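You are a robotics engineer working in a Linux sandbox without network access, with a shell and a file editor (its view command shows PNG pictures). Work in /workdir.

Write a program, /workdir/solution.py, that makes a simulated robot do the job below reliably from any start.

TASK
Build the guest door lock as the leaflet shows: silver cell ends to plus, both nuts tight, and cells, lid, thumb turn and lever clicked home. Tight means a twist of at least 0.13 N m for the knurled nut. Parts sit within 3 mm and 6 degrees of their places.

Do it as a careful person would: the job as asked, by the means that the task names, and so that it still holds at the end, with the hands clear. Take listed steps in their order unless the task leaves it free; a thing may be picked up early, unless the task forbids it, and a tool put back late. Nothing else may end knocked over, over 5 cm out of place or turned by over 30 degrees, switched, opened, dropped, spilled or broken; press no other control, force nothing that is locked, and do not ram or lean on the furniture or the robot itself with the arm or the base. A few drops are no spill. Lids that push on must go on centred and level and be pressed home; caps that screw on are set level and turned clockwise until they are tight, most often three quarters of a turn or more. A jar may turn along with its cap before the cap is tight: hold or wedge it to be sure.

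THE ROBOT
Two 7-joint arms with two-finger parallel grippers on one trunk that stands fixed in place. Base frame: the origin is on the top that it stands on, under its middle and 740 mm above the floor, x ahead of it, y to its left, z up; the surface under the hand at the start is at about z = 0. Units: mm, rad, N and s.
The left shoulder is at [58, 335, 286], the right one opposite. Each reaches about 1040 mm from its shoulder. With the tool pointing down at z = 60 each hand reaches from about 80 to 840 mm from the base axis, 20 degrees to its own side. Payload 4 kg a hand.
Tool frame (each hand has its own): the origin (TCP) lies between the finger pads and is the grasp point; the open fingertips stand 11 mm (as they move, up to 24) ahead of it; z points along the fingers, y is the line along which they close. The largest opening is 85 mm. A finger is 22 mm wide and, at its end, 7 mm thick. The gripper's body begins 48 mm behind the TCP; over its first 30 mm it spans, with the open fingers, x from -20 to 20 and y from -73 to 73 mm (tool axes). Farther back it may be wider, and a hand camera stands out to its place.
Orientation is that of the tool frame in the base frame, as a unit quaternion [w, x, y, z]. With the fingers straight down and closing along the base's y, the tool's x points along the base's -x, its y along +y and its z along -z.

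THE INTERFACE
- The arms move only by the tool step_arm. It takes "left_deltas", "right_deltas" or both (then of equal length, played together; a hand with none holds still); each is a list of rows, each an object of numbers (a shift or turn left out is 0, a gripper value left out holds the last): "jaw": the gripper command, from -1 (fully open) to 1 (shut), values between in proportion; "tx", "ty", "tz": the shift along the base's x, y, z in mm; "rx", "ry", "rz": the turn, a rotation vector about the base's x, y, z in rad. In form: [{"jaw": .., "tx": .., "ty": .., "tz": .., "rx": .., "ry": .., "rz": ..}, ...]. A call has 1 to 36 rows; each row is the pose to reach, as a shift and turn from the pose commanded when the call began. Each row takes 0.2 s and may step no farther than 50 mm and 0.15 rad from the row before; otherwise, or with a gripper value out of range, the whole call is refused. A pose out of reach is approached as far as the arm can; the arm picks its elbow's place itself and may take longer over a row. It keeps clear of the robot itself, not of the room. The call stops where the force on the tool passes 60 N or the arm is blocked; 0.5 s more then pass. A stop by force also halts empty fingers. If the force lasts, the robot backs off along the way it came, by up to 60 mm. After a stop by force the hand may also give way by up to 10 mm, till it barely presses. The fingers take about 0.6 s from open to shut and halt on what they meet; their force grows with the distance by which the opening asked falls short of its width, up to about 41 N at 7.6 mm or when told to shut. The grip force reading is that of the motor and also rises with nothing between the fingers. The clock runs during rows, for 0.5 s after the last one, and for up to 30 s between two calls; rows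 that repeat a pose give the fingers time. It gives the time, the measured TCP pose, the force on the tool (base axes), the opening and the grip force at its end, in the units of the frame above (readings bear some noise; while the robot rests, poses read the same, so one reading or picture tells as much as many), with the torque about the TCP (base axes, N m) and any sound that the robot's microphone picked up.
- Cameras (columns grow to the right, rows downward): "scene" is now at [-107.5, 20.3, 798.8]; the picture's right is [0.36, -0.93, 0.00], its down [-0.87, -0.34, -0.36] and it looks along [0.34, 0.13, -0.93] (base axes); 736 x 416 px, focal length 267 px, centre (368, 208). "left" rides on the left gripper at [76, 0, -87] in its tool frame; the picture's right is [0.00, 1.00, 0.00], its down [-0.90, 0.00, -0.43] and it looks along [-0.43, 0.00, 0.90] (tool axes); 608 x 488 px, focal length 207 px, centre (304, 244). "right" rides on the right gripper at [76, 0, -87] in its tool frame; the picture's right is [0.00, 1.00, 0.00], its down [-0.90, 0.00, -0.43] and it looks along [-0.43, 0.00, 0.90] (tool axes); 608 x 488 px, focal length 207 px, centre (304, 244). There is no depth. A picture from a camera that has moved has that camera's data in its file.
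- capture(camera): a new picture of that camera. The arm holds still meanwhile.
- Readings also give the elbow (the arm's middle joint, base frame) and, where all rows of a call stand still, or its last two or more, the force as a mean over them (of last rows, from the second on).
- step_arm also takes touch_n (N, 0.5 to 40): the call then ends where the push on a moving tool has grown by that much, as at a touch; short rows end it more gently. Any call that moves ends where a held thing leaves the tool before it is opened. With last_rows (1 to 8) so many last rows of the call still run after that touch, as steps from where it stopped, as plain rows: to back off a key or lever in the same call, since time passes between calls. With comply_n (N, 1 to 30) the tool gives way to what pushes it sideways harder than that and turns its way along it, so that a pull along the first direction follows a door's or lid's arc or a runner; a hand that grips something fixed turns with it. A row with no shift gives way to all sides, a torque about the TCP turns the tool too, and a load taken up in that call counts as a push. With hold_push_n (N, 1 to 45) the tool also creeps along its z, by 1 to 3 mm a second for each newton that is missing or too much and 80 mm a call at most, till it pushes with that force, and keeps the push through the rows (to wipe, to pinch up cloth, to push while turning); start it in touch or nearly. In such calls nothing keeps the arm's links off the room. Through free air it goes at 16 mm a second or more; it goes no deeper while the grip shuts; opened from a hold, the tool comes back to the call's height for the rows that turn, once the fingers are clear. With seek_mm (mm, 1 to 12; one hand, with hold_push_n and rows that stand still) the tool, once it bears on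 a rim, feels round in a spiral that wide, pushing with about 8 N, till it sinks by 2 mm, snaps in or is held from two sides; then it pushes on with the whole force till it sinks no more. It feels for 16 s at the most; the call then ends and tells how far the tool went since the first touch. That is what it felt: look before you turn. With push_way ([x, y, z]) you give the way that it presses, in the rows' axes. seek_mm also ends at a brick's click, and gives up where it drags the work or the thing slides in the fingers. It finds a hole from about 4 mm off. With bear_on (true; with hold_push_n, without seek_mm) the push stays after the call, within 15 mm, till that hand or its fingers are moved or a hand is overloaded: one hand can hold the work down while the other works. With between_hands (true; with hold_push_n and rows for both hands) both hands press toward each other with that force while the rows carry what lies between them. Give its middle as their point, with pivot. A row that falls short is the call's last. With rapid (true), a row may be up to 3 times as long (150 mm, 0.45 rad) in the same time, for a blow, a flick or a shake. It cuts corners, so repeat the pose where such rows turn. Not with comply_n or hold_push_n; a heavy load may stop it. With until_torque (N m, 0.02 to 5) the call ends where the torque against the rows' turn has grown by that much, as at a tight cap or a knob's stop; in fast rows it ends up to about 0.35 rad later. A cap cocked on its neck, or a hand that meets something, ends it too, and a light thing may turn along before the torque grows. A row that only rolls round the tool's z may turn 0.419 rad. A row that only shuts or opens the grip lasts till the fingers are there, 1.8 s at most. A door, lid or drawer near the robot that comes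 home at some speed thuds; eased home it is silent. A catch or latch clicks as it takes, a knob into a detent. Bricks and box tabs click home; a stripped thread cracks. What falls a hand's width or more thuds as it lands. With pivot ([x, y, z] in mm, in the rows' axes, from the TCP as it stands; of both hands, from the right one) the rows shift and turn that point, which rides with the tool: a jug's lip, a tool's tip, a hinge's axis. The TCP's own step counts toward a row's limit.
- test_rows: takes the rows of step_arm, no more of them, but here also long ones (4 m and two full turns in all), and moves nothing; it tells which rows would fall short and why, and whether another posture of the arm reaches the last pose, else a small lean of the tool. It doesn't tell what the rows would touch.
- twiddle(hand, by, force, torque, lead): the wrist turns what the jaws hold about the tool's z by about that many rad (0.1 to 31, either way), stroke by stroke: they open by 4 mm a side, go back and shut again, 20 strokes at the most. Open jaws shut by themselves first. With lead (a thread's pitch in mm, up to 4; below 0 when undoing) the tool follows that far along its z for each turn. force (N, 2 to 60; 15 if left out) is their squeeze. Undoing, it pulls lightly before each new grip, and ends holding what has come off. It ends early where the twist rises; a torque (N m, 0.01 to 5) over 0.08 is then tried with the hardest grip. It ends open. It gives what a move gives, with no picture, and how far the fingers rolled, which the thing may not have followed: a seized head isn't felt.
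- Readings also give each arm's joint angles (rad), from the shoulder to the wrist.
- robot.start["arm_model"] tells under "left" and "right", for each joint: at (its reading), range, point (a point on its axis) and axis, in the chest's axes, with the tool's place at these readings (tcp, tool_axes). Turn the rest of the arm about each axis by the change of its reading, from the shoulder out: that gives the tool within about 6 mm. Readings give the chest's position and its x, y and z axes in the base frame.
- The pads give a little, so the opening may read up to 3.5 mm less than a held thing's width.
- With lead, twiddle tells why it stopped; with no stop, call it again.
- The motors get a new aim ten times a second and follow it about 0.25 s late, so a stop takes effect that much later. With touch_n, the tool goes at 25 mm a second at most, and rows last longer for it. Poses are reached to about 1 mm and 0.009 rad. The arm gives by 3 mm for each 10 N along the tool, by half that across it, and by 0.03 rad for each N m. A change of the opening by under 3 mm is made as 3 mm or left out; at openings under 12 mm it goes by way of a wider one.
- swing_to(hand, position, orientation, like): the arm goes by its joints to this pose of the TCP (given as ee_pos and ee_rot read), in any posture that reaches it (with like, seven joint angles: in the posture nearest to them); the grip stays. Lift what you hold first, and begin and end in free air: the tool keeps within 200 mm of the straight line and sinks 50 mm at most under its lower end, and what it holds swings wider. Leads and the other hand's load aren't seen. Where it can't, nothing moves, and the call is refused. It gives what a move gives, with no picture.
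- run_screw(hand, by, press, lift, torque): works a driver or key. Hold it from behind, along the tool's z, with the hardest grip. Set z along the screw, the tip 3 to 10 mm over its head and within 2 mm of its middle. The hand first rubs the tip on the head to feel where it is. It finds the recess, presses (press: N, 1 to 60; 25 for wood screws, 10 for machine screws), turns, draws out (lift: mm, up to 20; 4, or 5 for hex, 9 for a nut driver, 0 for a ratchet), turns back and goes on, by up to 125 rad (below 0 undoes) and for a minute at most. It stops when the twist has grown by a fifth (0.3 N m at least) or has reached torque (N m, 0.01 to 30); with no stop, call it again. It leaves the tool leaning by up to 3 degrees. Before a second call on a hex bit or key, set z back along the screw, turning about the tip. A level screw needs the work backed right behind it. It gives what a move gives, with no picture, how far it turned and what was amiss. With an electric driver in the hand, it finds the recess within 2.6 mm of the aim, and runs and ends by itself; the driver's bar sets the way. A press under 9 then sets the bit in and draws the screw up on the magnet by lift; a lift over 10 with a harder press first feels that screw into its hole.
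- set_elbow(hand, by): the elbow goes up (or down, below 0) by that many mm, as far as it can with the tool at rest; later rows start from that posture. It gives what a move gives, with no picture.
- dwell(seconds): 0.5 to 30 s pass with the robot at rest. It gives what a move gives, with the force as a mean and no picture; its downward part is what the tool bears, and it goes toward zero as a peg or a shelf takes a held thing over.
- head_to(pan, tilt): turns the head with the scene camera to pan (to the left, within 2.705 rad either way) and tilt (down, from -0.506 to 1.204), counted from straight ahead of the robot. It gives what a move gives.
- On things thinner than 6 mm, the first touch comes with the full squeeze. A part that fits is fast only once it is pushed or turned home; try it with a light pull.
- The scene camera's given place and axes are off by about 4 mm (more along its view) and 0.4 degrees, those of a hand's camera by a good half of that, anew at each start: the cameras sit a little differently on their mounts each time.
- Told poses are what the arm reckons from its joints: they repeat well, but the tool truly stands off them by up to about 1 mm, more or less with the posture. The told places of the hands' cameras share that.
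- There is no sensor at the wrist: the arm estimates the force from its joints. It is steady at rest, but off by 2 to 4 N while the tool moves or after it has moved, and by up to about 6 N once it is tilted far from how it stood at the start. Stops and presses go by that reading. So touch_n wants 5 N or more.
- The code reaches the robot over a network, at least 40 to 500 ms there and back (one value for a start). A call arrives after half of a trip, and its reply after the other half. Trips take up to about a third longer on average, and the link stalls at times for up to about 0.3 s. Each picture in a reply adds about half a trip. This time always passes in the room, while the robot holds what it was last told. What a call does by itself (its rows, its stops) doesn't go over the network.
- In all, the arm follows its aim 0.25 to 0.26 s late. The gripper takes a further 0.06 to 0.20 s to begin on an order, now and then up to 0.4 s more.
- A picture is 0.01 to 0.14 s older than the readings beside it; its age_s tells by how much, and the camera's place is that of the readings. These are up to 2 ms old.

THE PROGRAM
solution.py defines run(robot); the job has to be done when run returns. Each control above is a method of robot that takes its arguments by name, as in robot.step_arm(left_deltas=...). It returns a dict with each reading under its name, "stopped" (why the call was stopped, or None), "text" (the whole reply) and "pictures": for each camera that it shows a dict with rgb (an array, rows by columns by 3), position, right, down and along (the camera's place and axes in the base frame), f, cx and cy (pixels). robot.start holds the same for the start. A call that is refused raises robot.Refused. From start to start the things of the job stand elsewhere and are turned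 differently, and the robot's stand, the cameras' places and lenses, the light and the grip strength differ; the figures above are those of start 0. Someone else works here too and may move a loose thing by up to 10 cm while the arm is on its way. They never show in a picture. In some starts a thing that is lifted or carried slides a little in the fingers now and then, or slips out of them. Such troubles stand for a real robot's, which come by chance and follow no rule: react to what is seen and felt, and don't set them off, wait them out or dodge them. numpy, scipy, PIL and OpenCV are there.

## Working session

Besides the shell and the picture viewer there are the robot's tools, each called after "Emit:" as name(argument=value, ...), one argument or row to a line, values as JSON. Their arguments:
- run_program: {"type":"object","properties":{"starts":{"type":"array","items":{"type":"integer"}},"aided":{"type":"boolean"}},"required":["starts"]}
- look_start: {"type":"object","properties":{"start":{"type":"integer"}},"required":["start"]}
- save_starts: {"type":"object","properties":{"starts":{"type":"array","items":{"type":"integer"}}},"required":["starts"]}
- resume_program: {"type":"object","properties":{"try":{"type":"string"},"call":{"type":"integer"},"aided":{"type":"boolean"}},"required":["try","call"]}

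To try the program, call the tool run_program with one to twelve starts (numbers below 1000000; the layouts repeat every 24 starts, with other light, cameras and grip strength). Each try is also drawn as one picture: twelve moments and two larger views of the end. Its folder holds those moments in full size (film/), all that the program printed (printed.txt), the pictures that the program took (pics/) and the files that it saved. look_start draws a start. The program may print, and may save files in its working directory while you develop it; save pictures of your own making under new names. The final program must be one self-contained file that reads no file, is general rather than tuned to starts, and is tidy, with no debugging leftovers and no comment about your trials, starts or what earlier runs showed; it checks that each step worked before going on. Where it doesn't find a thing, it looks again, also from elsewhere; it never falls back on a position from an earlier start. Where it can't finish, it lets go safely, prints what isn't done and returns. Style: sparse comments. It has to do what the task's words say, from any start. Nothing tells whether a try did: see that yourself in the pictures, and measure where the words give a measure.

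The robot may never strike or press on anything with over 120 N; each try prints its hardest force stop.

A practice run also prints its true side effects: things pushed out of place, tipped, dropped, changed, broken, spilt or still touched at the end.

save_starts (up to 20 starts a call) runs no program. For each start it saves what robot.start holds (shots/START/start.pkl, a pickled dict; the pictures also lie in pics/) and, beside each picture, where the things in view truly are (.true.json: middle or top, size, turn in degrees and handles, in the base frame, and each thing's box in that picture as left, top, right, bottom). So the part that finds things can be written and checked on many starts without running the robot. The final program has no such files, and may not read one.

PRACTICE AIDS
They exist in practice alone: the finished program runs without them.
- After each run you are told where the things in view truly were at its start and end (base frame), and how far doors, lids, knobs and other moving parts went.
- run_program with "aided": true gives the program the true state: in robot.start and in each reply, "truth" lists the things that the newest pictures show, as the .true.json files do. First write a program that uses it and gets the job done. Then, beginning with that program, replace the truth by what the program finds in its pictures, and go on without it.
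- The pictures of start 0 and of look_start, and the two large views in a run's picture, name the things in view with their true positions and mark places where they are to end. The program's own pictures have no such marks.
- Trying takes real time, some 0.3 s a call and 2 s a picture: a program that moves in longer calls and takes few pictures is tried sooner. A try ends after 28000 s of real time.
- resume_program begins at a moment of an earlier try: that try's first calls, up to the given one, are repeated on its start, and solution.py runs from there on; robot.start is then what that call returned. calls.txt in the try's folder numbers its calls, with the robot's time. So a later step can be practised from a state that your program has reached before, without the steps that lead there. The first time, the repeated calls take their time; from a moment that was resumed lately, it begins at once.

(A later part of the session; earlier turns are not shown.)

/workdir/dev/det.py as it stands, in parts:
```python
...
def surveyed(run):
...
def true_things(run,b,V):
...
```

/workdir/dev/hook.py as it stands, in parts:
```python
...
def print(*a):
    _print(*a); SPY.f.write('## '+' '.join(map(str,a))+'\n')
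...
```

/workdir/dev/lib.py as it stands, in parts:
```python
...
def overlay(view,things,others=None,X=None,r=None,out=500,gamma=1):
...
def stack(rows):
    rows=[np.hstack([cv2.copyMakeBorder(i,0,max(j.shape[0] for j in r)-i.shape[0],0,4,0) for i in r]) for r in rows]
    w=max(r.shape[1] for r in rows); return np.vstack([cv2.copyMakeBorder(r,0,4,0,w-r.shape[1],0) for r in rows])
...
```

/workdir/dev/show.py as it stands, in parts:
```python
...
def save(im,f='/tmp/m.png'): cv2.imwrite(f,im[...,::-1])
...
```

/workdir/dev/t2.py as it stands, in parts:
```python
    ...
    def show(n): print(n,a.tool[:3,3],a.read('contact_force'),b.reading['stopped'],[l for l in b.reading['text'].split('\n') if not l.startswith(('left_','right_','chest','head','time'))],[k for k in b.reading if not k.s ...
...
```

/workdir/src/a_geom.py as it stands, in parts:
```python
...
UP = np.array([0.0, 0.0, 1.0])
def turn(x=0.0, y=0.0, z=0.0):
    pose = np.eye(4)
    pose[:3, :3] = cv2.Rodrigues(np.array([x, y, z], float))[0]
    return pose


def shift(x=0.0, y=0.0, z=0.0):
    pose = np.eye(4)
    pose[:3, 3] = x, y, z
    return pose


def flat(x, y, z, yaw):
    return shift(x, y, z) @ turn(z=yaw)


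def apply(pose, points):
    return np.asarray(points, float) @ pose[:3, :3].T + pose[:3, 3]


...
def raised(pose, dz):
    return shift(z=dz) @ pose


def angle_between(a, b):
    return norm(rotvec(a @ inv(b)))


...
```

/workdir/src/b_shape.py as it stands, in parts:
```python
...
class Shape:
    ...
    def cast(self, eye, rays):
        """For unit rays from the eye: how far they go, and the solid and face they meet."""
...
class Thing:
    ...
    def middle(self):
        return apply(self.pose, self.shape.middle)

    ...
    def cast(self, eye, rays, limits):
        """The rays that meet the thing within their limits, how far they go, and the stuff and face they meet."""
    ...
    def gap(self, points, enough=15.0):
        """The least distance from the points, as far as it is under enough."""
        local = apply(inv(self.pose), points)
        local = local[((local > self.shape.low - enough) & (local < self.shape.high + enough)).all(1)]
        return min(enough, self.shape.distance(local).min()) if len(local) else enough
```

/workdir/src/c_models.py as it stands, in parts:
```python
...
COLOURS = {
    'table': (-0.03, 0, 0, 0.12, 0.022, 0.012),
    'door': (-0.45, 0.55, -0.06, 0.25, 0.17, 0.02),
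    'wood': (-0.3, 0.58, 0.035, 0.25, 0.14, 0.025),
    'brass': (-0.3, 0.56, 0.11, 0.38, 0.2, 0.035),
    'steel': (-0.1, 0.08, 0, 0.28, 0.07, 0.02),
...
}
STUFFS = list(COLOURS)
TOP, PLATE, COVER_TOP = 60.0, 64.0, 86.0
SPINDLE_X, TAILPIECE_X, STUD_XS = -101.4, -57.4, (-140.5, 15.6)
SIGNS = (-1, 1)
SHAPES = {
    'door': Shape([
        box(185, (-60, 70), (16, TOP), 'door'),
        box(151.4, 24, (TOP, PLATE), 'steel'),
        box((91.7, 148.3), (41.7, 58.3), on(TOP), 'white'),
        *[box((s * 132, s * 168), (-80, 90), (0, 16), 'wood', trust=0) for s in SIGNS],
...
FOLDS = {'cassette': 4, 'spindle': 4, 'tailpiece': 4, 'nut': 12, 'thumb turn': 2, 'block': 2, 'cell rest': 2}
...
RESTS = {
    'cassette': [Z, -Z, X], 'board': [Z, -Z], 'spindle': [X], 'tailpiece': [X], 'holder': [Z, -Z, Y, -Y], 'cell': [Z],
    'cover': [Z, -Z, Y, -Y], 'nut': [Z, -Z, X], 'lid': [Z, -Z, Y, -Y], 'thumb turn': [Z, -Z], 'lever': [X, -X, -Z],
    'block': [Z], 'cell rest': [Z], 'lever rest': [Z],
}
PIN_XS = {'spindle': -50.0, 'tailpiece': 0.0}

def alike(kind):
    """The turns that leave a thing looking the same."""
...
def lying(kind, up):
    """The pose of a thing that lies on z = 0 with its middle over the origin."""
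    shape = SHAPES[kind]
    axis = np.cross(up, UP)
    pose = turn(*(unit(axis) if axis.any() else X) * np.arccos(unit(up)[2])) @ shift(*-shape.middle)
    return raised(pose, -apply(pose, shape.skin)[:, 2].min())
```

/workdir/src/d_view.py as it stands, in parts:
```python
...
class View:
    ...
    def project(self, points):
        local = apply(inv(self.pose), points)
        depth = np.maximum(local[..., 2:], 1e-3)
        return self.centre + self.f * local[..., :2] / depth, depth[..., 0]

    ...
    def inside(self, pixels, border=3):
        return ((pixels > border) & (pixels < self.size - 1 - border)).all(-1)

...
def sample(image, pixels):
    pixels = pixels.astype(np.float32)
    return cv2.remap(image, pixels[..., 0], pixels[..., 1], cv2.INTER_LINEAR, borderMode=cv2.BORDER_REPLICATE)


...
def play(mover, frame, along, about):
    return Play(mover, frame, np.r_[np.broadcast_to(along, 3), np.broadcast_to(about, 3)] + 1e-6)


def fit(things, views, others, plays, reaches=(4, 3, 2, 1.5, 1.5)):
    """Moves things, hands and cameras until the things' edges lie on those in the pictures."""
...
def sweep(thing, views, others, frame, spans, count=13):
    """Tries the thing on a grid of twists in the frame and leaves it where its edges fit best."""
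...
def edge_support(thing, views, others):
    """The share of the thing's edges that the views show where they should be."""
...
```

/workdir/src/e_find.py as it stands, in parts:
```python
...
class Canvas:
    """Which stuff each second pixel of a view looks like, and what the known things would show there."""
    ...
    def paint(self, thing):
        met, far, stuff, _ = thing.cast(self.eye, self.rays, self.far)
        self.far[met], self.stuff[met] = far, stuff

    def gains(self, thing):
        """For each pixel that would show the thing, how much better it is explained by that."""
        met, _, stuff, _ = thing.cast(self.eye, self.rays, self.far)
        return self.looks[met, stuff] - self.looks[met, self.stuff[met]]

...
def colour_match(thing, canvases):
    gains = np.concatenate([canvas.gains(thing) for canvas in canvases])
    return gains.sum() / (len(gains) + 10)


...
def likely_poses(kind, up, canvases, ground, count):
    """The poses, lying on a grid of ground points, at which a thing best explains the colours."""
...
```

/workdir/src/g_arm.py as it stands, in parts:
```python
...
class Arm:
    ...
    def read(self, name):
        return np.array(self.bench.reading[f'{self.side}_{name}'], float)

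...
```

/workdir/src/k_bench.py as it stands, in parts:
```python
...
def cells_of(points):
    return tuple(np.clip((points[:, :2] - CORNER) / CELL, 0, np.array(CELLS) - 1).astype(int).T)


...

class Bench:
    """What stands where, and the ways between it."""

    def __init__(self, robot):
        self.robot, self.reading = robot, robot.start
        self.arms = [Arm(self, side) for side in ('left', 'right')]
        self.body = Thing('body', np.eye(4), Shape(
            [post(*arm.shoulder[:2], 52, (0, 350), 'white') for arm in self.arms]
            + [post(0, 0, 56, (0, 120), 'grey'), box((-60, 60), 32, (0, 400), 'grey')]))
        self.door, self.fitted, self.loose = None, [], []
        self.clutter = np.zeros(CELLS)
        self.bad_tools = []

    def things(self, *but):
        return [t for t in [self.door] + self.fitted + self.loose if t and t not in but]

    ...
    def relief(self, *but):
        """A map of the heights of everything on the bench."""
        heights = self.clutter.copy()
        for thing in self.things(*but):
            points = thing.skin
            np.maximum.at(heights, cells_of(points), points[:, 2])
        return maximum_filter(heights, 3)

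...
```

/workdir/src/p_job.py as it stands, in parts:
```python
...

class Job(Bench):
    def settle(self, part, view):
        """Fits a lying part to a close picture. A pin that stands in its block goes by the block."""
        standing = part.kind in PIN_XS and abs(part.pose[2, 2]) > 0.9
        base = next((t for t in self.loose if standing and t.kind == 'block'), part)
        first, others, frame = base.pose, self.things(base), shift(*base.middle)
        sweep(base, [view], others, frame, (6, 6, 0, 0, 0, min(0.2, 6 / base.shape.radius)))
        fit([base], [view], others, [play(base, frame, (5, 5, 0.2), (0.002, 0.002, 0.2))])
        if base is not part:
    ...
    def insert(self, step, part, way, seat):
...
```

View /tmp/m.png

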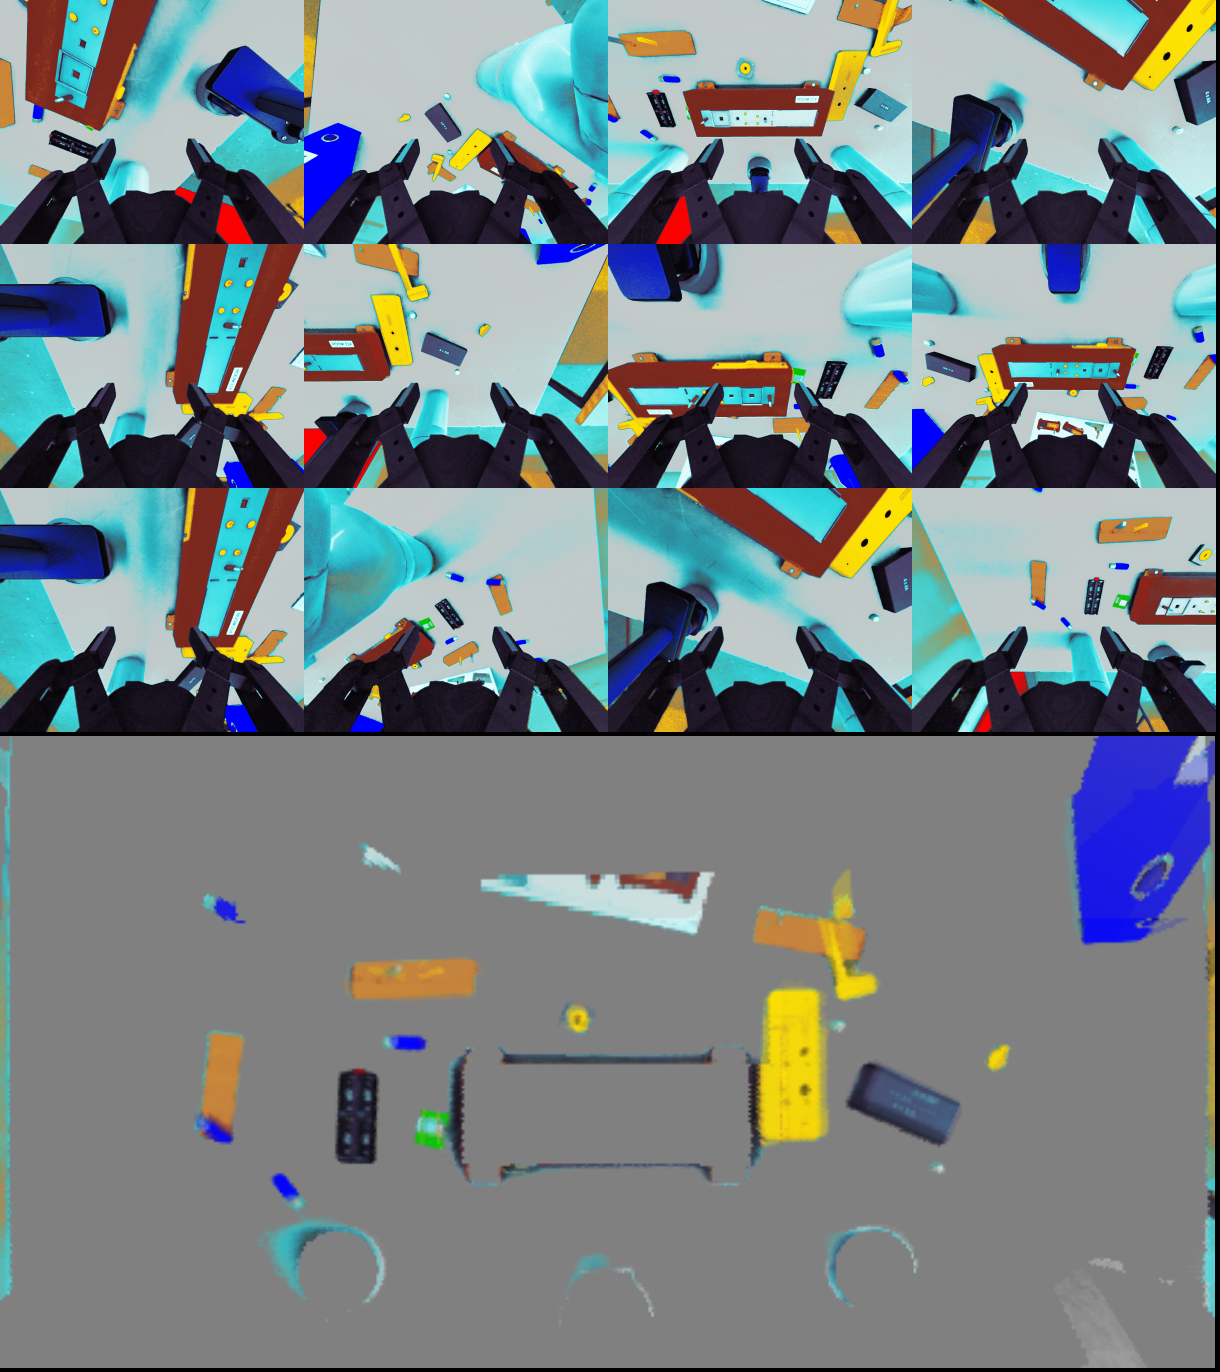

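```bash
cd /workdir; python3 - <<'EOF'
s=open('src/k_bench.py').read()
s=s.replace("class Bench:\n","class Bench:\n").replace("self.door, self.fitted, self.loose = None, [], []\n","self.door, self.fitted, self.loose = None, [], []\n        self.missing = [Thing(kind, None) for kind in KIT]\n")
open('src/k_bench.py','w').write(s)
s=open('src/c_models.py').read()
s=s.replace("PIN_XS = {","""KIT = ['cover', 'block', 'lid', 'holder', 'lever', 'lever rest', 'board', 'cassette', *['cell'] * 4, 'cell rest',
       'spindle', 'tailpiece', 'thumb turn', 'nut', 'nut']
PIN_XS = {""")
open('src/c_models.py','w').write(s)
EOF
cat > src/m_search.py <<'EOF'

# ---------------------------------------------------------------- keeping track of things


class Lookout(Bench):
    def canvases(self, views, *but):
        return [Canvas(view, self.things(*but) + [self.body]) for view in views]

    def examine(self, thing, canvases, give=0.0):
        """Fits a lying thing to the pictures that show most of it. Tells how well it matches, up to 2."""
        counts = np.array([len(canvas.gains(thing)) for canvas in canvases])
        canvases = [canvases[k] for k in np.argsort(-counts)[:4] if counts[k] > counts.max() / 6]
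        views, others = [canvas.view for canvas in canvases], self.things(thing) + [self.body]
        frame, tilt = shift(*thing.middle), give / thing.shape.radius
        if not self.block_of(thing):
            sweep(thing, views, others, frame, (6, 6, 0, 0, 0, min(0.2, 8 / thing.shape.radius)))
            fit([thing], views, others, [play(thing, frame, (5, 5, 0.2 + give), (tilt, tilt, 0.2))], (3, 2, 1.5, 1.5))
        thing.dbg = colour_match(thing, canvases), edge_support(thing, views, others)  # dbg
        return colour_match(thing, canvases) + edge_support(thing, views, others)

    def block_of(self, thing):
        """The block, if the thing stands in it."""
        if thing.kind in PIN_XS and abs(thing.pose[2, 2]) > 0.9:
            return next((t for t in self.loose if t.kind == 'block' and t.gap(thing.skin) < 0), None)

    def guesses(self, kind, canvases, ground, heights):
        """Poses worth a closer fit, each with how far its height is in doubt."""
        seeds = [(score - 0.03 * rank, pose) for rank, up in enumerate(RESTS[kind])
                 for score, pose in likely_poses(kind, up, canvases, ground, 3)]
        seeds.sort(key=lambda seed: -seed[0])
        shape, found = SHAPES[kind], []
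        for score, pose in seeds[:5]:
            if score > max(0.03, 0.6 * seeds[0][0]):
                points = apply(pose, shape.skin)
                levels = np.unique(np.percentile(heights[cells_of(points)], (5, 50, 92), method='nearest').round())
                centre = apply(pose, (shape.lo[0] + shape.hi[0]) / 2)
                turns = 4 if kind == 'board' else 1 if kind in FOLDS or kind == 'lever' else 2
                for level, k in itertools.product(levels, range(turns)):
                    turned = shift(*centre) @ turn(z=2 * pi * k / turns) @ shift(*-centre) @ pose
                    found.append((raised(turned, level - points[:, 2].min()), 0))
                    if level == levels[0] and len(levels) > 1:
                        found.append((raised(found[-1][0], min(4, (levels[1] - level) / 2)), 4))
        if kind in PIN_XS:
            found += [(t.pose @ shift(s * PIN_XS[kind], 0, 6), 0) for t in self.loose if t.kind == 'block' for s in SIGNS]
        return found

    def search(self, canvases, centre, reach):
        """Finds what is missing within reach of a point."""
        axes = [np.arange(c - r, c + r, 3.0) for c, r in zip(centre[:2], np.broadcast_to(reach, 2))]
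        plan = np.stack(np.meshgrid(*axes, indexing='ij'), -1)
        for least in (0.9, 0.6):
            for thing in list(self.missing):
                heights = self.relief()
                ground = np.dstack([plan, heights[cells_of(plan.reshape(-1, 2))].reshape(plan.shape[:2])])
                guesses = [(Thing(thing.kind, pose), give) for pose, give in self.guesses(thing.kind, canvases, ground, heights)]
                matches = [colour_match(guess, canvases) for guess, _ in guesses]
                order = np.argsort(matches)[::-1][:6]
                tried = [(self.examine(guesses[k][0], canvases, guesses[k][1]) - 0.015 * guesses[k][1], k)
                         for k in order if matches[k] > max(matches) - 0.25]
                self.log.append((thing.kind, least, [(q, guesses[k][0], guesses[k][1]) for q, k in sorted(tried)[::-1]]))  # dbg
                if tried and max(tried)[0] > least:
                    thing.pose = guesses[max(tried)[1]][0].pose
                    self.missing.remove(thing)
                    self.loose.append(thing)
                    for canvas in canvases:
                        canvas.paint(thing)
EOF
sed -i 's/^class Job(Bench):/class Job(Lookout):/' src/p_job.py
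cat > dev/d1.py <<'EOF'
import sys; sys.path.insert(0,'/workdir/dev')
from det import *
import time
def err(t,T):
    c=[u for u in T if u.kind==t.kind]
    if not c: return 999,0,0
    u=min(c,key=lambda u:norm(u.middle-t.middle))
    return norm((u.middle-t.middle)[:2]),(t.middle-u.middle)[2],min(np.degrees(angle_between(t.pose@a,u.pose)) for a in alike(t.kind)) if t.kind!='nut' else np.degrees(np.arccos(t.pose[2,2]))
if __name__=='__main__':
  for s in sys.argv[1:]:
    run=s if '_' in s else f'016_start{s}'; b,V=surveyed(run); T=true_things(run,b,V); t0=time.time(); b.log=[]
    C=b.canvases(V); b.search(C,b.door.pose[:3,3]+[40,0,0],(380,680))
    print('==',s,'%.0fs'%(time.time()-t0),'missing',[t.kind for t in b.missing])
    for kind,least,tr in b.log:
        if not tr: print('  ',kind,'none'); continue
        q,t,g=tr[0]; e=err(t,T); bad=[x for x in tr[1:] if norm(x[1].middle-t.middle)>8 and err(x[1],T)[0]>8 or (norm(x[1].middle-t.middle)<20 and err(x[1],T)[2]>30)]
        flag=e[0]>2 or abs(e[1])>2 or e[2]>5 or q<least
        if flag or (bad and bad[0][0]>q-.06) or os.environ.get('ALL'): print('  %s%-10s q%.2f (%.2f %.2f) g%d err %.1f %.1f %.0f'%('!' if flag else ' ',kind,q,*t.dbg,g,*e),' rival %.2f (%.2f %.2f) %.0f %.0f %.0f'%(bad[0][0],*bad[0][1].dbg,*err(bad[0][1],T)) if bad else '')
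    pickle.dump([(k,l,[(q,t.pose,t.dbg,g,err(t,T)) for q,t,g in tr]) for k,l,tr in b.log],open(f'/tmp/det_{s}.pkl','wb'))
EOF
cd dev; ALL=1 python3 d1.py 24 > /tmp/o1 & ALL=1 python3 /workdir/dev/d1.py 34 > /tmp/o2; wait; cat /tmp/o1 /tmp/o2
```

```text
== 24 59s missing ['nut']
   cover      q1.75 (0.92 0.83) g0 err 0.1 0.1 0  rival 1.73 (0.92 0.81) 0 0 180
   block      q1.48 (0.75 0.73) g0 err 0.5 0.0 0 
   lid        q1.32 (0.48 0.85) g0 err 0.3 0.1 0  rival 1.32 (0.48 0.85) 0 0 180
   holder     q1.08 (0.52 0.56) g0 err 0.2 0.2 0  rival 1.05 (0.50 0.54) 5 0 180
   lever      q1.18 (0.58 0.60) g0 err 0.3 -1.0 2 
   lever rest q1.32 (0.76 0.57) g0 err 0.9 0.3 0  rival 1.10 (0.67 0.43) 0 0 180
   board      q1.27 (0.57 0.69) g0 err 0.1 0.1 0  rival 1.07 (0.52 0.55) 1 0 180
   cassette   q0.92 (0.29 0.63) g0 err 0.4 0.3 1  rival 0.45 (0.22 0.23) 264 1 180
   cell       q1.39 (0.75 0.64) g0 err 0.2 0.1 1 
   cell       q1.39 (0.73 0.66) g0 err 0.5 -0.1 0 
   cell       q1.29 (0.68 0.61) g0 err 1.1 0.6 1 
  !cell       q1.05 (0.53 0.52) g0 err 1.9 0.5 7 
  !cell rest  q1.23 (0.74 0.49) g0 err 3.8 0.4 0 
  !spindle    q0.73 (0.17 0.56) g0 err 944.9 -37.0 90  rival 0.60 (0.08 0.53) 941 -37 90
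   tailpiece  q1.04 (0.42 0.61) g0 err 0.7 -0.5 0  rival 0.79 (0.15 0.64) 338 -31 90
   thumb turn q1.20 (0.72 0.48) g0 err 0.5 0.4 0  rival 0.88 (0.55 0.32) 6 1 180
  !nut        q0.67 (0.10 0.58) g0 err 0.1 0.0 0  rival 0.61 (0.07 0.54) 1 -0 180
  !nut        q0.67 (0.10 0.58) g0 err 0.1 0.0 0  rival 0.61 (0.07 0.54) 1 -0 180
  !spindle    q0.73 (0.17 0.56) g0 err 944.9 -37.0 90  rival 0.60 (0.08 0.53) 941 -37 90
   nut        q0.67 (0.10 0.58) g0 err 0.1 0.0 0  rival 0.61 (0.07 0.54) 1 -0 180
  !nut        q0.47 (0.09 0.38) g0 err 123.8 0.1 0  rival 0.47 (0.10 0.37) 124 0 180
== 34 62s missing ['nut']
  !cover      q1.46 (0.73 0.73) g0 err 0.3 -0.0 180  rival 1.46 (0.73 0.73) 0 -0 180
   block      q1.49 (0.77 0.72) g0 err 0.3 0.0 0 
   lid        q1.31 (0.47 0.84) g0 err 0.1 0.0 0  rival 1.31 (0.47 0.84) 0 0 180
  !holder     q1.21 (0.65 0.57) g0 err 1.0 -0.8 180  rival 1.20 (0.63 0.57) 5 -1 180
  !lever      q1.09 (0.73 0.37) g0 err 3.7 -6.1 9  rival 0.78 (0.56 0.22) 15 3 92
  !lever rest q1.01 (0.66 0.35) g0 err 6.5 0.3 0  rival 0.73 (0.49 0.24) 9 0 180
   board      q1.40 (0.68 0.72) g0 err 0.3 0.2 0  rival 1.24 (0.61 0.63) 0 0 180
   cassette   q0.99 (0.33 0.66) g0 err 0.3 0.3 0  rival 0.54 (0.25 0.28) 187 1 180
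   cell       q1.48 (0.79 0.70) g0 err 0.5 -0.0 0  rival 1.18 (0.65 0.53) 11 -0 180
   cell       q1.47 (0.77 0.69) g0 err 0.3 0.0 1  rival 1.18 (0.65 0.53) 11 -0 180
   cell       q1.43 (0.70 0.73) g0 err 0.0 -0.2 0  rival 1.18 (0.65 0.53) 11 -0 180
   cell       q1.42 (0.74 0.68) g0 err 0.1 -0.1 0  rival 1.18 (0.65 0.53) 11 -0 180
  !cell rest  q1.31 (0.75 0.56) g0 err 2.9 0.6 0 
  !spindle    q0.71 (0.17 0.54) g0 err 947.5 -37.0 90  rival 0.23 (0.19 0.04) 470 -37 94
   tailpiece  q1.20 (0.50 0.70) g0 err 0.8 -0.2 0  rival 0.56 (0.23 0.33) 299 -31 92
   thumb turn q1.17 (0.62 0.55) g0 err 1.1 0.1 0  rival 0.77 (0.47 0.30) 6 0 180
  !nut        q0.83 (0.17 0.66) g0 err 0.2 -0.0 0  rival 0.49 (0.08 0.41) 284 -0 0
  !nut        q0.83 (0.17 0.66) g0 err 0.2 -0.0 0  rival 0.49 (0.08 0.41) 284 -0 0
  !spindle    q0.71 (0.17 0.54) g0 err 947.5 -37.0 90  rival 0.23 (0.19 0.04) 470 -37 94
   nut        q0.83 (0.17 0.66) g0 err 0.2 -0.0 0  rival 0.49 (0.08 0.41) 284 -0 0
  !nut        q0.49 (0.08 0.41) g0 err 283.7 -0.0 0  rival 0.45 (0.08 0.36) 282 -0 180
```

```bash
cd /workdir/dev; ./p <<'EOF'
from det import *
import cProfile,pstats
run='016_start34'; b,V=surveyed(run); T=true_things(run,b,V); b.log=[]
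C=b.canvases(V)
rows=[]
for kind in('cover','holder','cell rest','lid'):
    t=[t for t in T if t.kind==kind][0]; c=apply(t.pose,(t.shape.lo[0]+t.shape.hi[0])/2)
    f=Thing(kind,shift(*c)@turn(z=pi)@shift(*-c)@t.pose)
    print(kind,[(len(k.gains(t)),round(float(k.gains(t).sum()-k.gains(f).sum()),1)) for k in C if len(k.gains(t))])
    cs=sorted(C,key=lambda k:-len(k.gains(t)))[:4]
    rows.append([overlay(k.view,[t],T,out=330) for k in cs])
save(stack(rows))
b.missing=[m for m in b.missing if m.kind in('cover','cassette','board','nut')]
cProfile.run('b.search(C,b.door.pose[:3,3]+[40,0,0],(380,680))','/tmp/prof'); pstats.Stats('/tmp/prof').sort_stats('cumtime').print_stats(16)
EOF
```

```text
cover [(699, 6.9), (1235, 1.0), (2616, 27.0), (1273, 8.1), (330, -6.2), (341, -3.3), (648, 0.5), (308, -0.5), (632, 1.0)]
holder [(488, 7.6), (514, 4.5), (1005, 23.5), (951, 13.0), (412, 4.4), (479, 8.4), (363, 7.1), (984, 21.4)]
cell rest [(534, 0.0), (1123, 0.0), (503, -0.7), (405, 0.0), (336, 0.0), (1132, -1.1)]
lid [(1247, -0.4), (39, 0.0), (749, 0.2), (273, 0.1), (359, -0.4), (514, 0.2), (4, 0.0), (2002, 4.3), (264, 0.0)]
Sat Dec 26 03:59:29 2026    /tmp/prof

         1433339 function calls (1431687 primitive calls) in 12.856 seconds

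   Ordered by: cumulative time
   List reduced from 273 to 16 due to restriction <16>

   ncalls  tottime  percall  cumtime  percall filename:lineno(function)
        1    0.000    0.000   12.856   12.856 {built-in method builtins.exec}
        1    0.000    0.000   12.856   12.856 <string>:1(<module>)
        1    0.003    0.003   12.856   12.856 /workdir/src/m_search.py:47(search)
        7    0.005    0.001    6.762    0.966 /workdir/src/m_search.py:26(guesses)
       21    0.083    0.004    6.753    0.322 /workdir/src/e_find.py:84(likely_poses)
       36    0.003    0.000    5.726    0.159 /workdir/src/m_search.py:9(examine)
     4921    0.284    0.000    4.565    0.001 /workdir/src/b_shape.py:133(cast)
      590    0.068    0.000    4.462    0.008 /workdir/src/d_view.py:59(__init__)
     3065    1.071    0.000    4.157    0.001 /workdir/src/b_shape.py:34(cast)
      590    0.027    0.000    3.844    0.007 /workdir/src/d_view.py:33(cast)
    78807    3.648    0.000    3.648    0.000 {method 'reduce' of 'numpy.ufunc' objects}
      409    0.021    0.000    3.527    0.009 {built-in method builtins.sum}
     1284    0.002    0.000    3.506    0.003 /workdir/src/e_find.py:97(<genexpr>)
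      875    3.482    0.004    3.482    0.004 {filter2D}
       21    0.667    0.032    2.962    0.141 /workdir/src/e_find.py:62(evidence)
      294    0.745    0.003    2.206    0.008 /workdir/src/e_find.py:34(locate)
```

View /tmp/m.png

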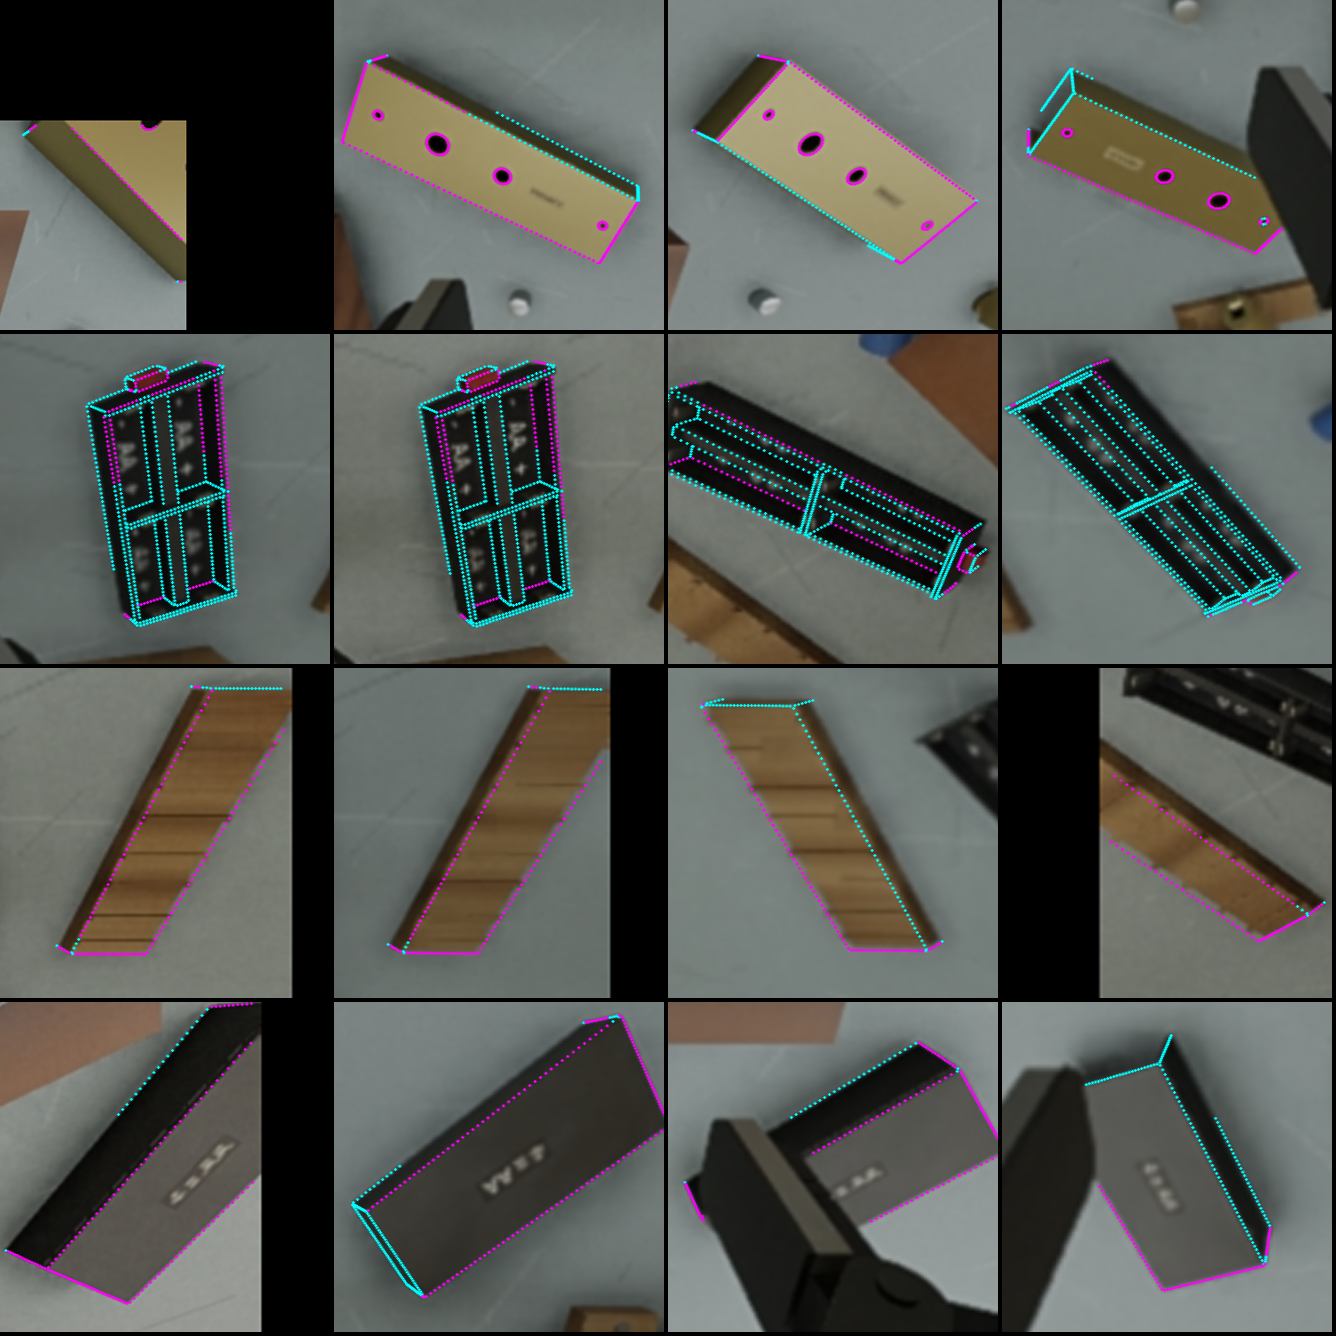

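```bash
cd /workdir; cat > src/e_find.py <<'EOF'

# ---------------------------------------------------------------- colours


def tint(rgb, table):
    red, green, blue = np.moveaxis(np.log((rgb / table + 0.12) / 1.12), -1, 0)
    return np.stack([(red + green + blue) / 3, red - blue, green - (red + blue) / 2], -1)


def table_colour(colours):
    """The commonest pale colour."""
    colours = colours[::len(colours) // 1500 + 1] + 1
    tints = tint(colours, np.median(colours, 0)) / [0.15, 0.03, 0.02]
    near = cdist(tints, tints) < 1
    return np.median(colours[near[(near.sum(1) * colours[:, 2] ** 2).argmax()]], 0)


def likeness(tints):
    """How much each pixel looks like each stuff, from 0 to 1. Soft shadows count as table."""
    colours = np.float32([*COLOURS.values(), SHADE])
    odds = np.stack([(1 + ((tints - c[:3]) / c[3:]) ** 2 @ np.float32([0.2] * 3)) ** -4 / c[3:].prod() for c in colours], -1)
    bright = cv2.GaussianBlur(tints[..., 0], (0, 0), 1)
    rough = cv2.morphologyEx(bright, cv2.MORPH_GRADIENT, np.ones((5, 5)))
    odds[..., 0] = (odds[..., 0] + odds[..., -1]) * (0.15 + 1 / (1 + (rough / 0.12) ** 4))
    share = odds[..., :-1] / (odds[..., :-1].sum(2, keepdims=True) + 0.1)
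    return 1.3 * share / (share + 0.3)


class Canvas:
    """What each second pixel of a view looks like, and what the known things would show there."""

    def __init__(self, view, things):
        self.view, self.eye, self.size = view, view.pose[:3, 3], view.size // 2
        pixels = np.indices(self.size[::-1]).reshape(2, -1).T[:, ::-1] * 2 + 0.5
        self.rays = view.rays(pixels).astype(np.float32)
        self.far, self.stuff, _ = view.cast(pixels, things + [view.hand] * bool(view.arm))
        colours = self.halved(view.rgb)
        bare = (self.stuff == 0) & (self.far < 3 * self.eye[2])
        self.looks = self.halved(likeness(tint(view.rgb, table_colour(colours[bare] if bare.sum() > 100 else colours))))

    def halved(self, image):
        return cv2.resize(image, tuple(self.size), interpolation=cv2.INTER_AREA).reshape(len(self.rays), -1)

    def explained(self, at):
        return self.looks[at, self.stuff[at]]

    def paint(self, thing):
        met, far, stuff, _ = thing.cast(self.eye, self.rays, self.far)
        self.far[met], self.stuff[met] = far, stuff

    def gains(self, thing):
        """The pixels that would show the thing, and how much better that would explain each."""
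        met, _, stuff, _ = thing.cast(self.eye, self.rays, self.far)
        return met, self.looks[met, stuff] - self.explained(met)

    def around(self, at):
        mask = np.zeros(self.size[::-1], np.uint8)
        mask.flat[at] = 1
        return np.flatnonzero(cv2.dilate(mask, np.ones((9, 9))) > cv2.dilate(mask, np.ones((5, 5))))

    def locate(self, points):
        """The points in view, their pixels, and weights by how near they are."""
        pixels, depth = self.view.project(points)
        seen = np.flatnonzero(self.view.inside(pixels) & (depth > 10))
        at = (pixels[seen] / 2).astype(int) @ [1, self.size[0]]
        reach = norm(points[seen] - self.eye, axis=1)
        free = reach < self.far[at] + 4
        return seen[free], at[free], (300 / reach[free]) ** 2


def colour_match(thing, canvases):
    gains = np.concatenate([canvas.gains(thing)[1] for canvas in canvases])
    return gains.sum() / (len(gains) + 10)


def strangeness(thing, canvases):
    """The share of the thing's surroundings that nothing known explains."""
    rings = np.concatenate([c.explained(c.around(c.gains(thing)[0])) for c in canvases])
    return (1 - rings).sum() / (len(rings) + 1)


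def lettering(lid, views):
    """Above 0 if the words on the lid read along its x, below 0 if the other way."""
    words = cv2.putText(np.zeros((90, 330), np.float32), '4 x AA', (10, 75), cv2.FONT_HERSHEY_SIMPLEX, 2.5, 1, 11)
    words = cv2.copyMakeBorder(words[np.ix_(words.any(1), np.arange(*np.flatnonzero(words.any(0))[[0, -1]]))], 8, 8, 8, 8, 0)
    words = cv2.GaussianBlur(cv2.resize(words, LETTERS, interpolation=cv2.INTER_AREA), (0, 0), 1)
    x, y = np.meshgrid(np.arange(-22, 22, 0.5), np.arange(10, -10, -0.5))
    face, total = apply(lid.pose, np.dstack([x, y, np.full(x.shape, 26)])), 0.0
    for view in views:
        patch = sample(view.rgb, view.project(face)[0]).mean(2)
        forward, back = (cv2.matchTemplate(patch, w.copy(), cv2.TM_CCOEFF_NORMED).max() for w in (words, words[::-1, ::-1]))
        total += max(forward, 0) ** 4 - max(back, 0) ** 4
    return total


def stencils(thing, cell):
    """Seen from above: where the thing shows each of its main stuffs, and a ring around it."""
    half = int(thing.shape.radius / cell) + 4
    x, y = (np.indices((2 * half + 1,) * 2) - half) * cell
    rays = np.c_[x.ravel() / 1e5, y.ravel() / 1e5, -np.ones(x.size)]
    met, _, stuff, _ = thing.cast(1e5 * UP, rays / norm(rays, axis=1)[:, None], np.full(x.size, np.inf))
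    shown = np.full(x.shape, -1)
    shown.flat[met] = stuff
    counts = np.bincount(stuff)
    masks = {s: np.float32(shown == s) / len(met) for s in np.argsort(-counts)[:2] if counts[s] > len(met) / 10}
    return masks, np.float32(maximum_filter(shown >= 0, 5) & (shown < 0)) / len(met)


def likely_poses(kind, up, canvases, ground, count=4):
    """Scores and poses, lying on a grid of ground points, at which a thing best explains the colours."""
    thing, cell = Thing(kind, lying(kind, up)), ground[1, 0, 0] - ground[0, 0, 0]
    masks, ring = stencils(thing, cell)
    points = ground.reshape(-1, 3) + UP * thing.middle[2]
    gains, weights = np.zeros((len(masks), len(points))), np.full(len(points), 0.1)
    for canvas in canvases:
        seen, at, weight = canvas.locate(points)
        gains[:, seen] += weight * (canvas.looks[at[:, None], list(masks)].T - canvas.explained(at))
        weights[seen] += weight
    maps = np.float32(gains / weights).reshape(-1, *ground.shape[:2])
    layers = [*zip(maps, masks.values()), (np.maximum(maps[0], 0), -ring)]
    yaws = np.arange(0, 2 * pi / (FOLDS.get(kind, 1) if up[2] else 1) - 0.01, min(0.26, 12 / thing.shape.radius))
    scores = []
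    for yaw in yaws:
        spin = cv2.getRotationMatrix2D((len(ring) // 2,) * 2, np.degrees(yaw), 1)
        scores.append(sum(cv2.filter2D(image, -1, cv2.warpAffine(mask, spin, ring.shape), borderType=cv2.BORDER_CONSTANT)
                          for image, mask in layers))
    best, found = np.max(scores, 0), []
    for _ in range(count):
        at = np.unravel_index(best.argmax(), best.shape)
        found.append((best[at], flat(*ground[at], yaws[np.argmax([s[at] for s in scores])]) @ thing.pose))
        best[norm(ground[..., :2] - ground[at][:2], axis=2) < max(15, thing.shape.radius * 0.6)] = -1
    return found
EOF
python3 - <<'EOF'
s=open('/workdir/src/c_models.py').read()
s=s.replace("STUFFS = list(COLOURS)\n","SHADE = (-0.25, 0.02, 0, 0.2, 0.035, 0.014)\nSTUFFS = list(COLOURS)\nLETTERS = (70, 25)\n")
open('/workdir/src/c_models.py','w').write(s)
EOF
cat > src/m_search.py <<'EOF'

# ---------------------------------------------------------------- keeping track of things


def turned(thing, angle):
    """The thing, turned about its own z."""
    centre = thing.shape.middle + [2.5 * (thing.kind == 'holder'), 0, 0]
    return Thing(thing.kind, thing.pose @ shift(*centre) @ turn(z=angle) @ shift(*-centre))


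def orient(thing, canvases):
    """Turns a thing whose ends differ the way that the pictures show. Tells whether it was otherwise."""
    if thing.kind == 'lid':
        best = turned(thing, pi) if lettering(thing, [canvas.view for canvas in canvases]) < 0 else thing
    else:
        count = {'board': 4, 'holder': 2, 'cell': 2, 'cover': 2, 'lever rest': 2}.get(thing.kind, 1)
        best = max([thing] + [turned(thing, 2 * pi * k / count) for k in range(1, count)],
                   key=lambda t: sum(canvas.gains(t)[1].sum() for canvas in canvases))
    thing.pose = best.pose
    return best is not thing


class Lookout(Bench):
    def canvases(self, views, *but):
        return [Canvas(view, self.things(*but) + [self.body]) for view in views]

    def block_of(self, thing):
        """The block, if the thing stands in it."""
        if thing.kind in PIN_XS and abs(thing.pose[2, 2]) > 0.9:
            return next((t for t in self.loose if t.kind == 'block' and t.gap(thing.skin) < 0), None)

    def examine(self, thing, canvases, give=0.0):
        """Fits a lying thing to the pictures that show most of it. Tells how well it matches, up to 2."""
        counts = np.array([len(canvas.gains(thing)[0]) for canvas in canvases])
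        canvases = [canvases[k] for k in np.argsort(-counts)[:4] if counts[k] >= counts.max() / 6]
        views, others = [canvas.view for canvas in canvases], self.things(thing) + [self.body]
        frame, tilt = shift(*thing.middle), give / thing.shape.radius
        if not self.block_of(thing):
            sweep(thing, views, others, frame, (8, 8, 0, 0, 0, min(0.2, 8 / thing.shape.radius)))
            for _ in range(2):
                fit([thing], views, others, [play(thing, frame, (5, 5, 0.2 + give), (tilt, tilt, 0.2))], (4, 3, 2, 1.5))
                if not orient(thing, canvases) and not give:
                    break
        thing.dbg = colour_match(thing, canvases), edge_support(thing, views, others), strangeness(thing, canvases)  # dbg
        return colour_match(thing, canvases) + edge_support(thing, views, others) - strangeness(thing, canvases)

    def guesses(self, kind, ups, canvases, plan):
        """Poses worth a closer fit, each with how far its height is in doubt."""
        heights = self.relief()
        ground = np.dstack([plan, heights[cells_of(plan.reshape(-1, 2))].reshape(plan.shape[:2])])
        seeds = sorted([seed for up in ups for seed in likely_poses(kind, up, canvases, ground)], key=lambda s: -s[0])
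        found = [(t.pose @ shift(s * PIN_XS[kind], 0, 6), 0)
                 for t in self.loose if t.kind == 'block' and kind in PIN_XS for s in SIGNS]
        for score, pose in seeds[:3 + len(ups)]:
            if score > max(0.03, 0.6 * seeds[0][0]):
                points = apply(pose, SHAPES[kind].skin)
                levels = np.unique(np.percentile(heights[cells_of(points)], (5, 50, 92), method='nearest').round())
                found += [(raised(pose, level - points[:, 2].min()), 0) for level in levels]
                if len(levels) > 1:
                    found.append((raised(pose, min(levels[0] + 4, levels[1]) - points[:, 2].min()), 4))
        return found

    def search(self, canvases, centre, reach):
        """Finds what is missing within reach of a point."""
        axes = [np.arange(c - r, c + r, 3.0) for c, r in zip(centre[:2], np.broadcast_to(reach, 2))]
        plan = np.stack(np.meshgrid(*axes, indexing='ij'), -1)
        for sure in (True, False):
            for thing in list(self.missing):
                kind = thing.kind
                ups = RESTS[kind][:1 + (kind == 'lever') if sure and thing.pose is None else None]
                guesses = [(Thing(kind, pose), give) for pose, give in self.guesses(kind, ups, canvases, plan)]
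                tried = [(self.examine(t, canvases, give) - 0.015 * give + 0.2 * bool(self.block_of(t)), t) for t, give in guesses]
                self.log.append((kind, sure, sorted([(q, t, g[1]) for (q, t), g in zip(tried, guesses)], key=lambda x: -x[0])))  # dbg
                match, best = max(tried, key=lambda pair: pair[0], default=(0, None))
                if match > (0.8 if sure else 0.55):
                    thing.pose = best.pose
                    self.missing.remove(thing)
                    self.loose.append(thing)
                    for canvas in canvases:
                        canvas.paint(thing)
EOF
cd dev; python3 - <<'EOF'
s=open('d1.py').read()
s=s.replace("or q<least","or q<.8").replace("(%.2f %.2f)","(%.2f %.2f %.2f)").replace("bad[0][0]>q-.06","bad[0][0]>.5")
open('d1.py','w').write(s)
EOF
ALL=1 python3 d1.py 24 > /tmp/o1 & ALL=1 python3 /workdir/dev/d1.py 34 > /tmp/o2; wait; cat /tmp/o1 /tmp/o2
```

```text
== 24 38s missing ['nut']
   cover      q1.68 (0.96 0.83 0.11) g0 err 0.1 0.1 0 
   block      q1.37 (0.87 0.73 0.23) g0 err 0.4 0.0 0  rival 0.65 (0.47 0.26 0.08) 546 0 2
   lid        q1.36 (0.53 0.85 0.02) g0 err 0.3 0.1 0  rival 0.26 (0.12 0.19 0.04) 782 1 15
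   holder     q1.22 (0.69 0.55 0.03) g0 err 0.3 0.2 0 
   lever      q1.25 (0.75 0.58 0.08) g0 err 0.3 -0.9 2 
   lever rest q1.41 (0.86 0.59 0.04) g0 err 0.4 -0.1 0  rival 1.06 (0.73 0.34 0.01) 699 1 90
   board      q1.30 (0.62 0.69 0.01) g0 err 0.0 0.1 0 
   cassette   q0.87 (0.37 0.64 0.15) g0 err 0.4 0.2 0 
   cell       q1.43 (0.82 0.64 0.03) g0 err 0.1 0.1 0 
   cell       q1.41 (0.78 0.67 0.03) g0 err 0.6 -0.2 0 
   cell       q1.30 (0.76 0.62 0.08) g0 err 0.8 0.5 1 
  !cell       q1.03 (0.62 0.52 0.11) g0 err 1.8 0.5 7 
  !cell rest  q1.26 (0.79 0.49 0.02) g0 err 3.9 0.4 0 
  !spindle    q0.57 (-0.10 0.72 0.26) g0 err 1.0 -0.5 0  rival 0.23 (0.24 0.37 0.38) 367 -36 90
   tailpiece  q1.08 (0.39 0.61 0.13) g0 err 0.7 -0.5 0  rival -0.05 (0.19 0.65 0.89) 338 -31 90
   thumb turn q1.28 (0.81 0.49 0.02) g0 err 0.1 0.1 0 
  !nut        q0.64 (0.14 0.58 0.08) g0 err 0.1 0.0 0  rival -0.34 (0.17 0.40 0.91) 123 0 0
  !nut        q0.64 (0.14 0.58 0.08) g0 err 0.1 0.0 0  rival -0.34 (0.17 0.40 0.91) 123 0 0
  !spindle    q0.58 (-0.10 0.72 0.24) g0 err 1.0 -0.5 0  rival 0.23 (0.24 0.37 0.38) 367 -36 90
  !nut        q0.64 (0.14 0.58 0.08) g0 err 0.1 0.0 0  rival 0.61 (0.13 0.55 0.07) 1 -0 180
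  !nut        q0.14 (-0.02 0.32 0.16) g0 err 7.7 2.1 90  rival -0.05 (0.38 0.13 0.57) 262 2 90
== 34 40s missing []
   cover      q1.60 (0.87 0.76 0.03) g0 err 0.3 -0.0 0 
   block      q1.46 (0.89 0.72 0.15) g0 err 0.2 0.0 0  rival 0.37 (0.39 0.18 0.20) 521 0 17
   lid        q1.32 (0.57 0.84 0.09) g0 err 0.0 -0.1 0 
   holder     q1.32 (0.80 0.55 0.03) g0 err 0.3 0.2 0 
  !lever      q0.78 (0.83 0.37 0.42) g0 err 3.0 -5.9 8 
   lever rest q0.98 (0.72 0.48 0.21) g0 err 0.1 -0.2 0  rival 0.86 (0.66 0.23 0.03) 675 1 105
   board      q1.46 (0.75 0.72 0.01) g0 err 0.5 0.4 0 
   cassette   q0.98 (0.35 0.67 0.03) g0 err 0.3 0.3 0 
   cell       q1.45 (0.81 0.68 0.05) g0 err 0.1 -0.1 0 
   cell       q1.43 (0.84 0.69 0.10) g0 err 0.3 -0.0 1 
   cell       q1.36 (0.76 0.73 0.13) g0 err 0.0 -0.2 0 
   cell       q1.32 (0.84 0.70 0.22) g0 err 0.5 -0.1 0 
  !cell rest  q1.37 (0.83 0.57 0.03) g0 err 2.5 0.4 1 
  !spindle    q0.56 (-0.09 0.72 0.27) g0 err 1.0 -0.2 0  rival -0.19 (0.10 0.11 0.40) 474 -37 90
   tailpiece  q1.26 (0.50 0.70 0.14) g0 err 0.8 -0.2 0  rival -0.34 (0.28 0.33 0.95) 392 -31 90
   thumb turn q1.24 (0.73 0.55 0.03) g0 err 1.0 0.1 0  rival 0.69 (0.59 0.30 0.20) 404 0 57
   nut        q0.80 (0.20 0.66 0.06) g0 err 0.1 -0.0 0  rival -0.39 (0.17 0.41 0.96) 283 -0 0
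  !nut        q0.64 (0.15 0.58 0.09) g0 err 0.4 -0.1 0  rival 0.00 (0.00 0.00 0.00) 365 -0 0
  !lever      q0.88 (0.66 0.38 0.16) g0 err 2.7 -6.1 8 
  !spindle    q0.57 (-0.09 0.72 0.26) g0 err 1.0 -0.2 0  rival -0.19 (0.10 0.11 0.40) 474 -37 90
  !nut        q0.64 (0.15 0.58 0.09) g0 err 0.4 -0.1 0  rival 0.64 (0.15 0.58 0.08) 1 -0 180
```

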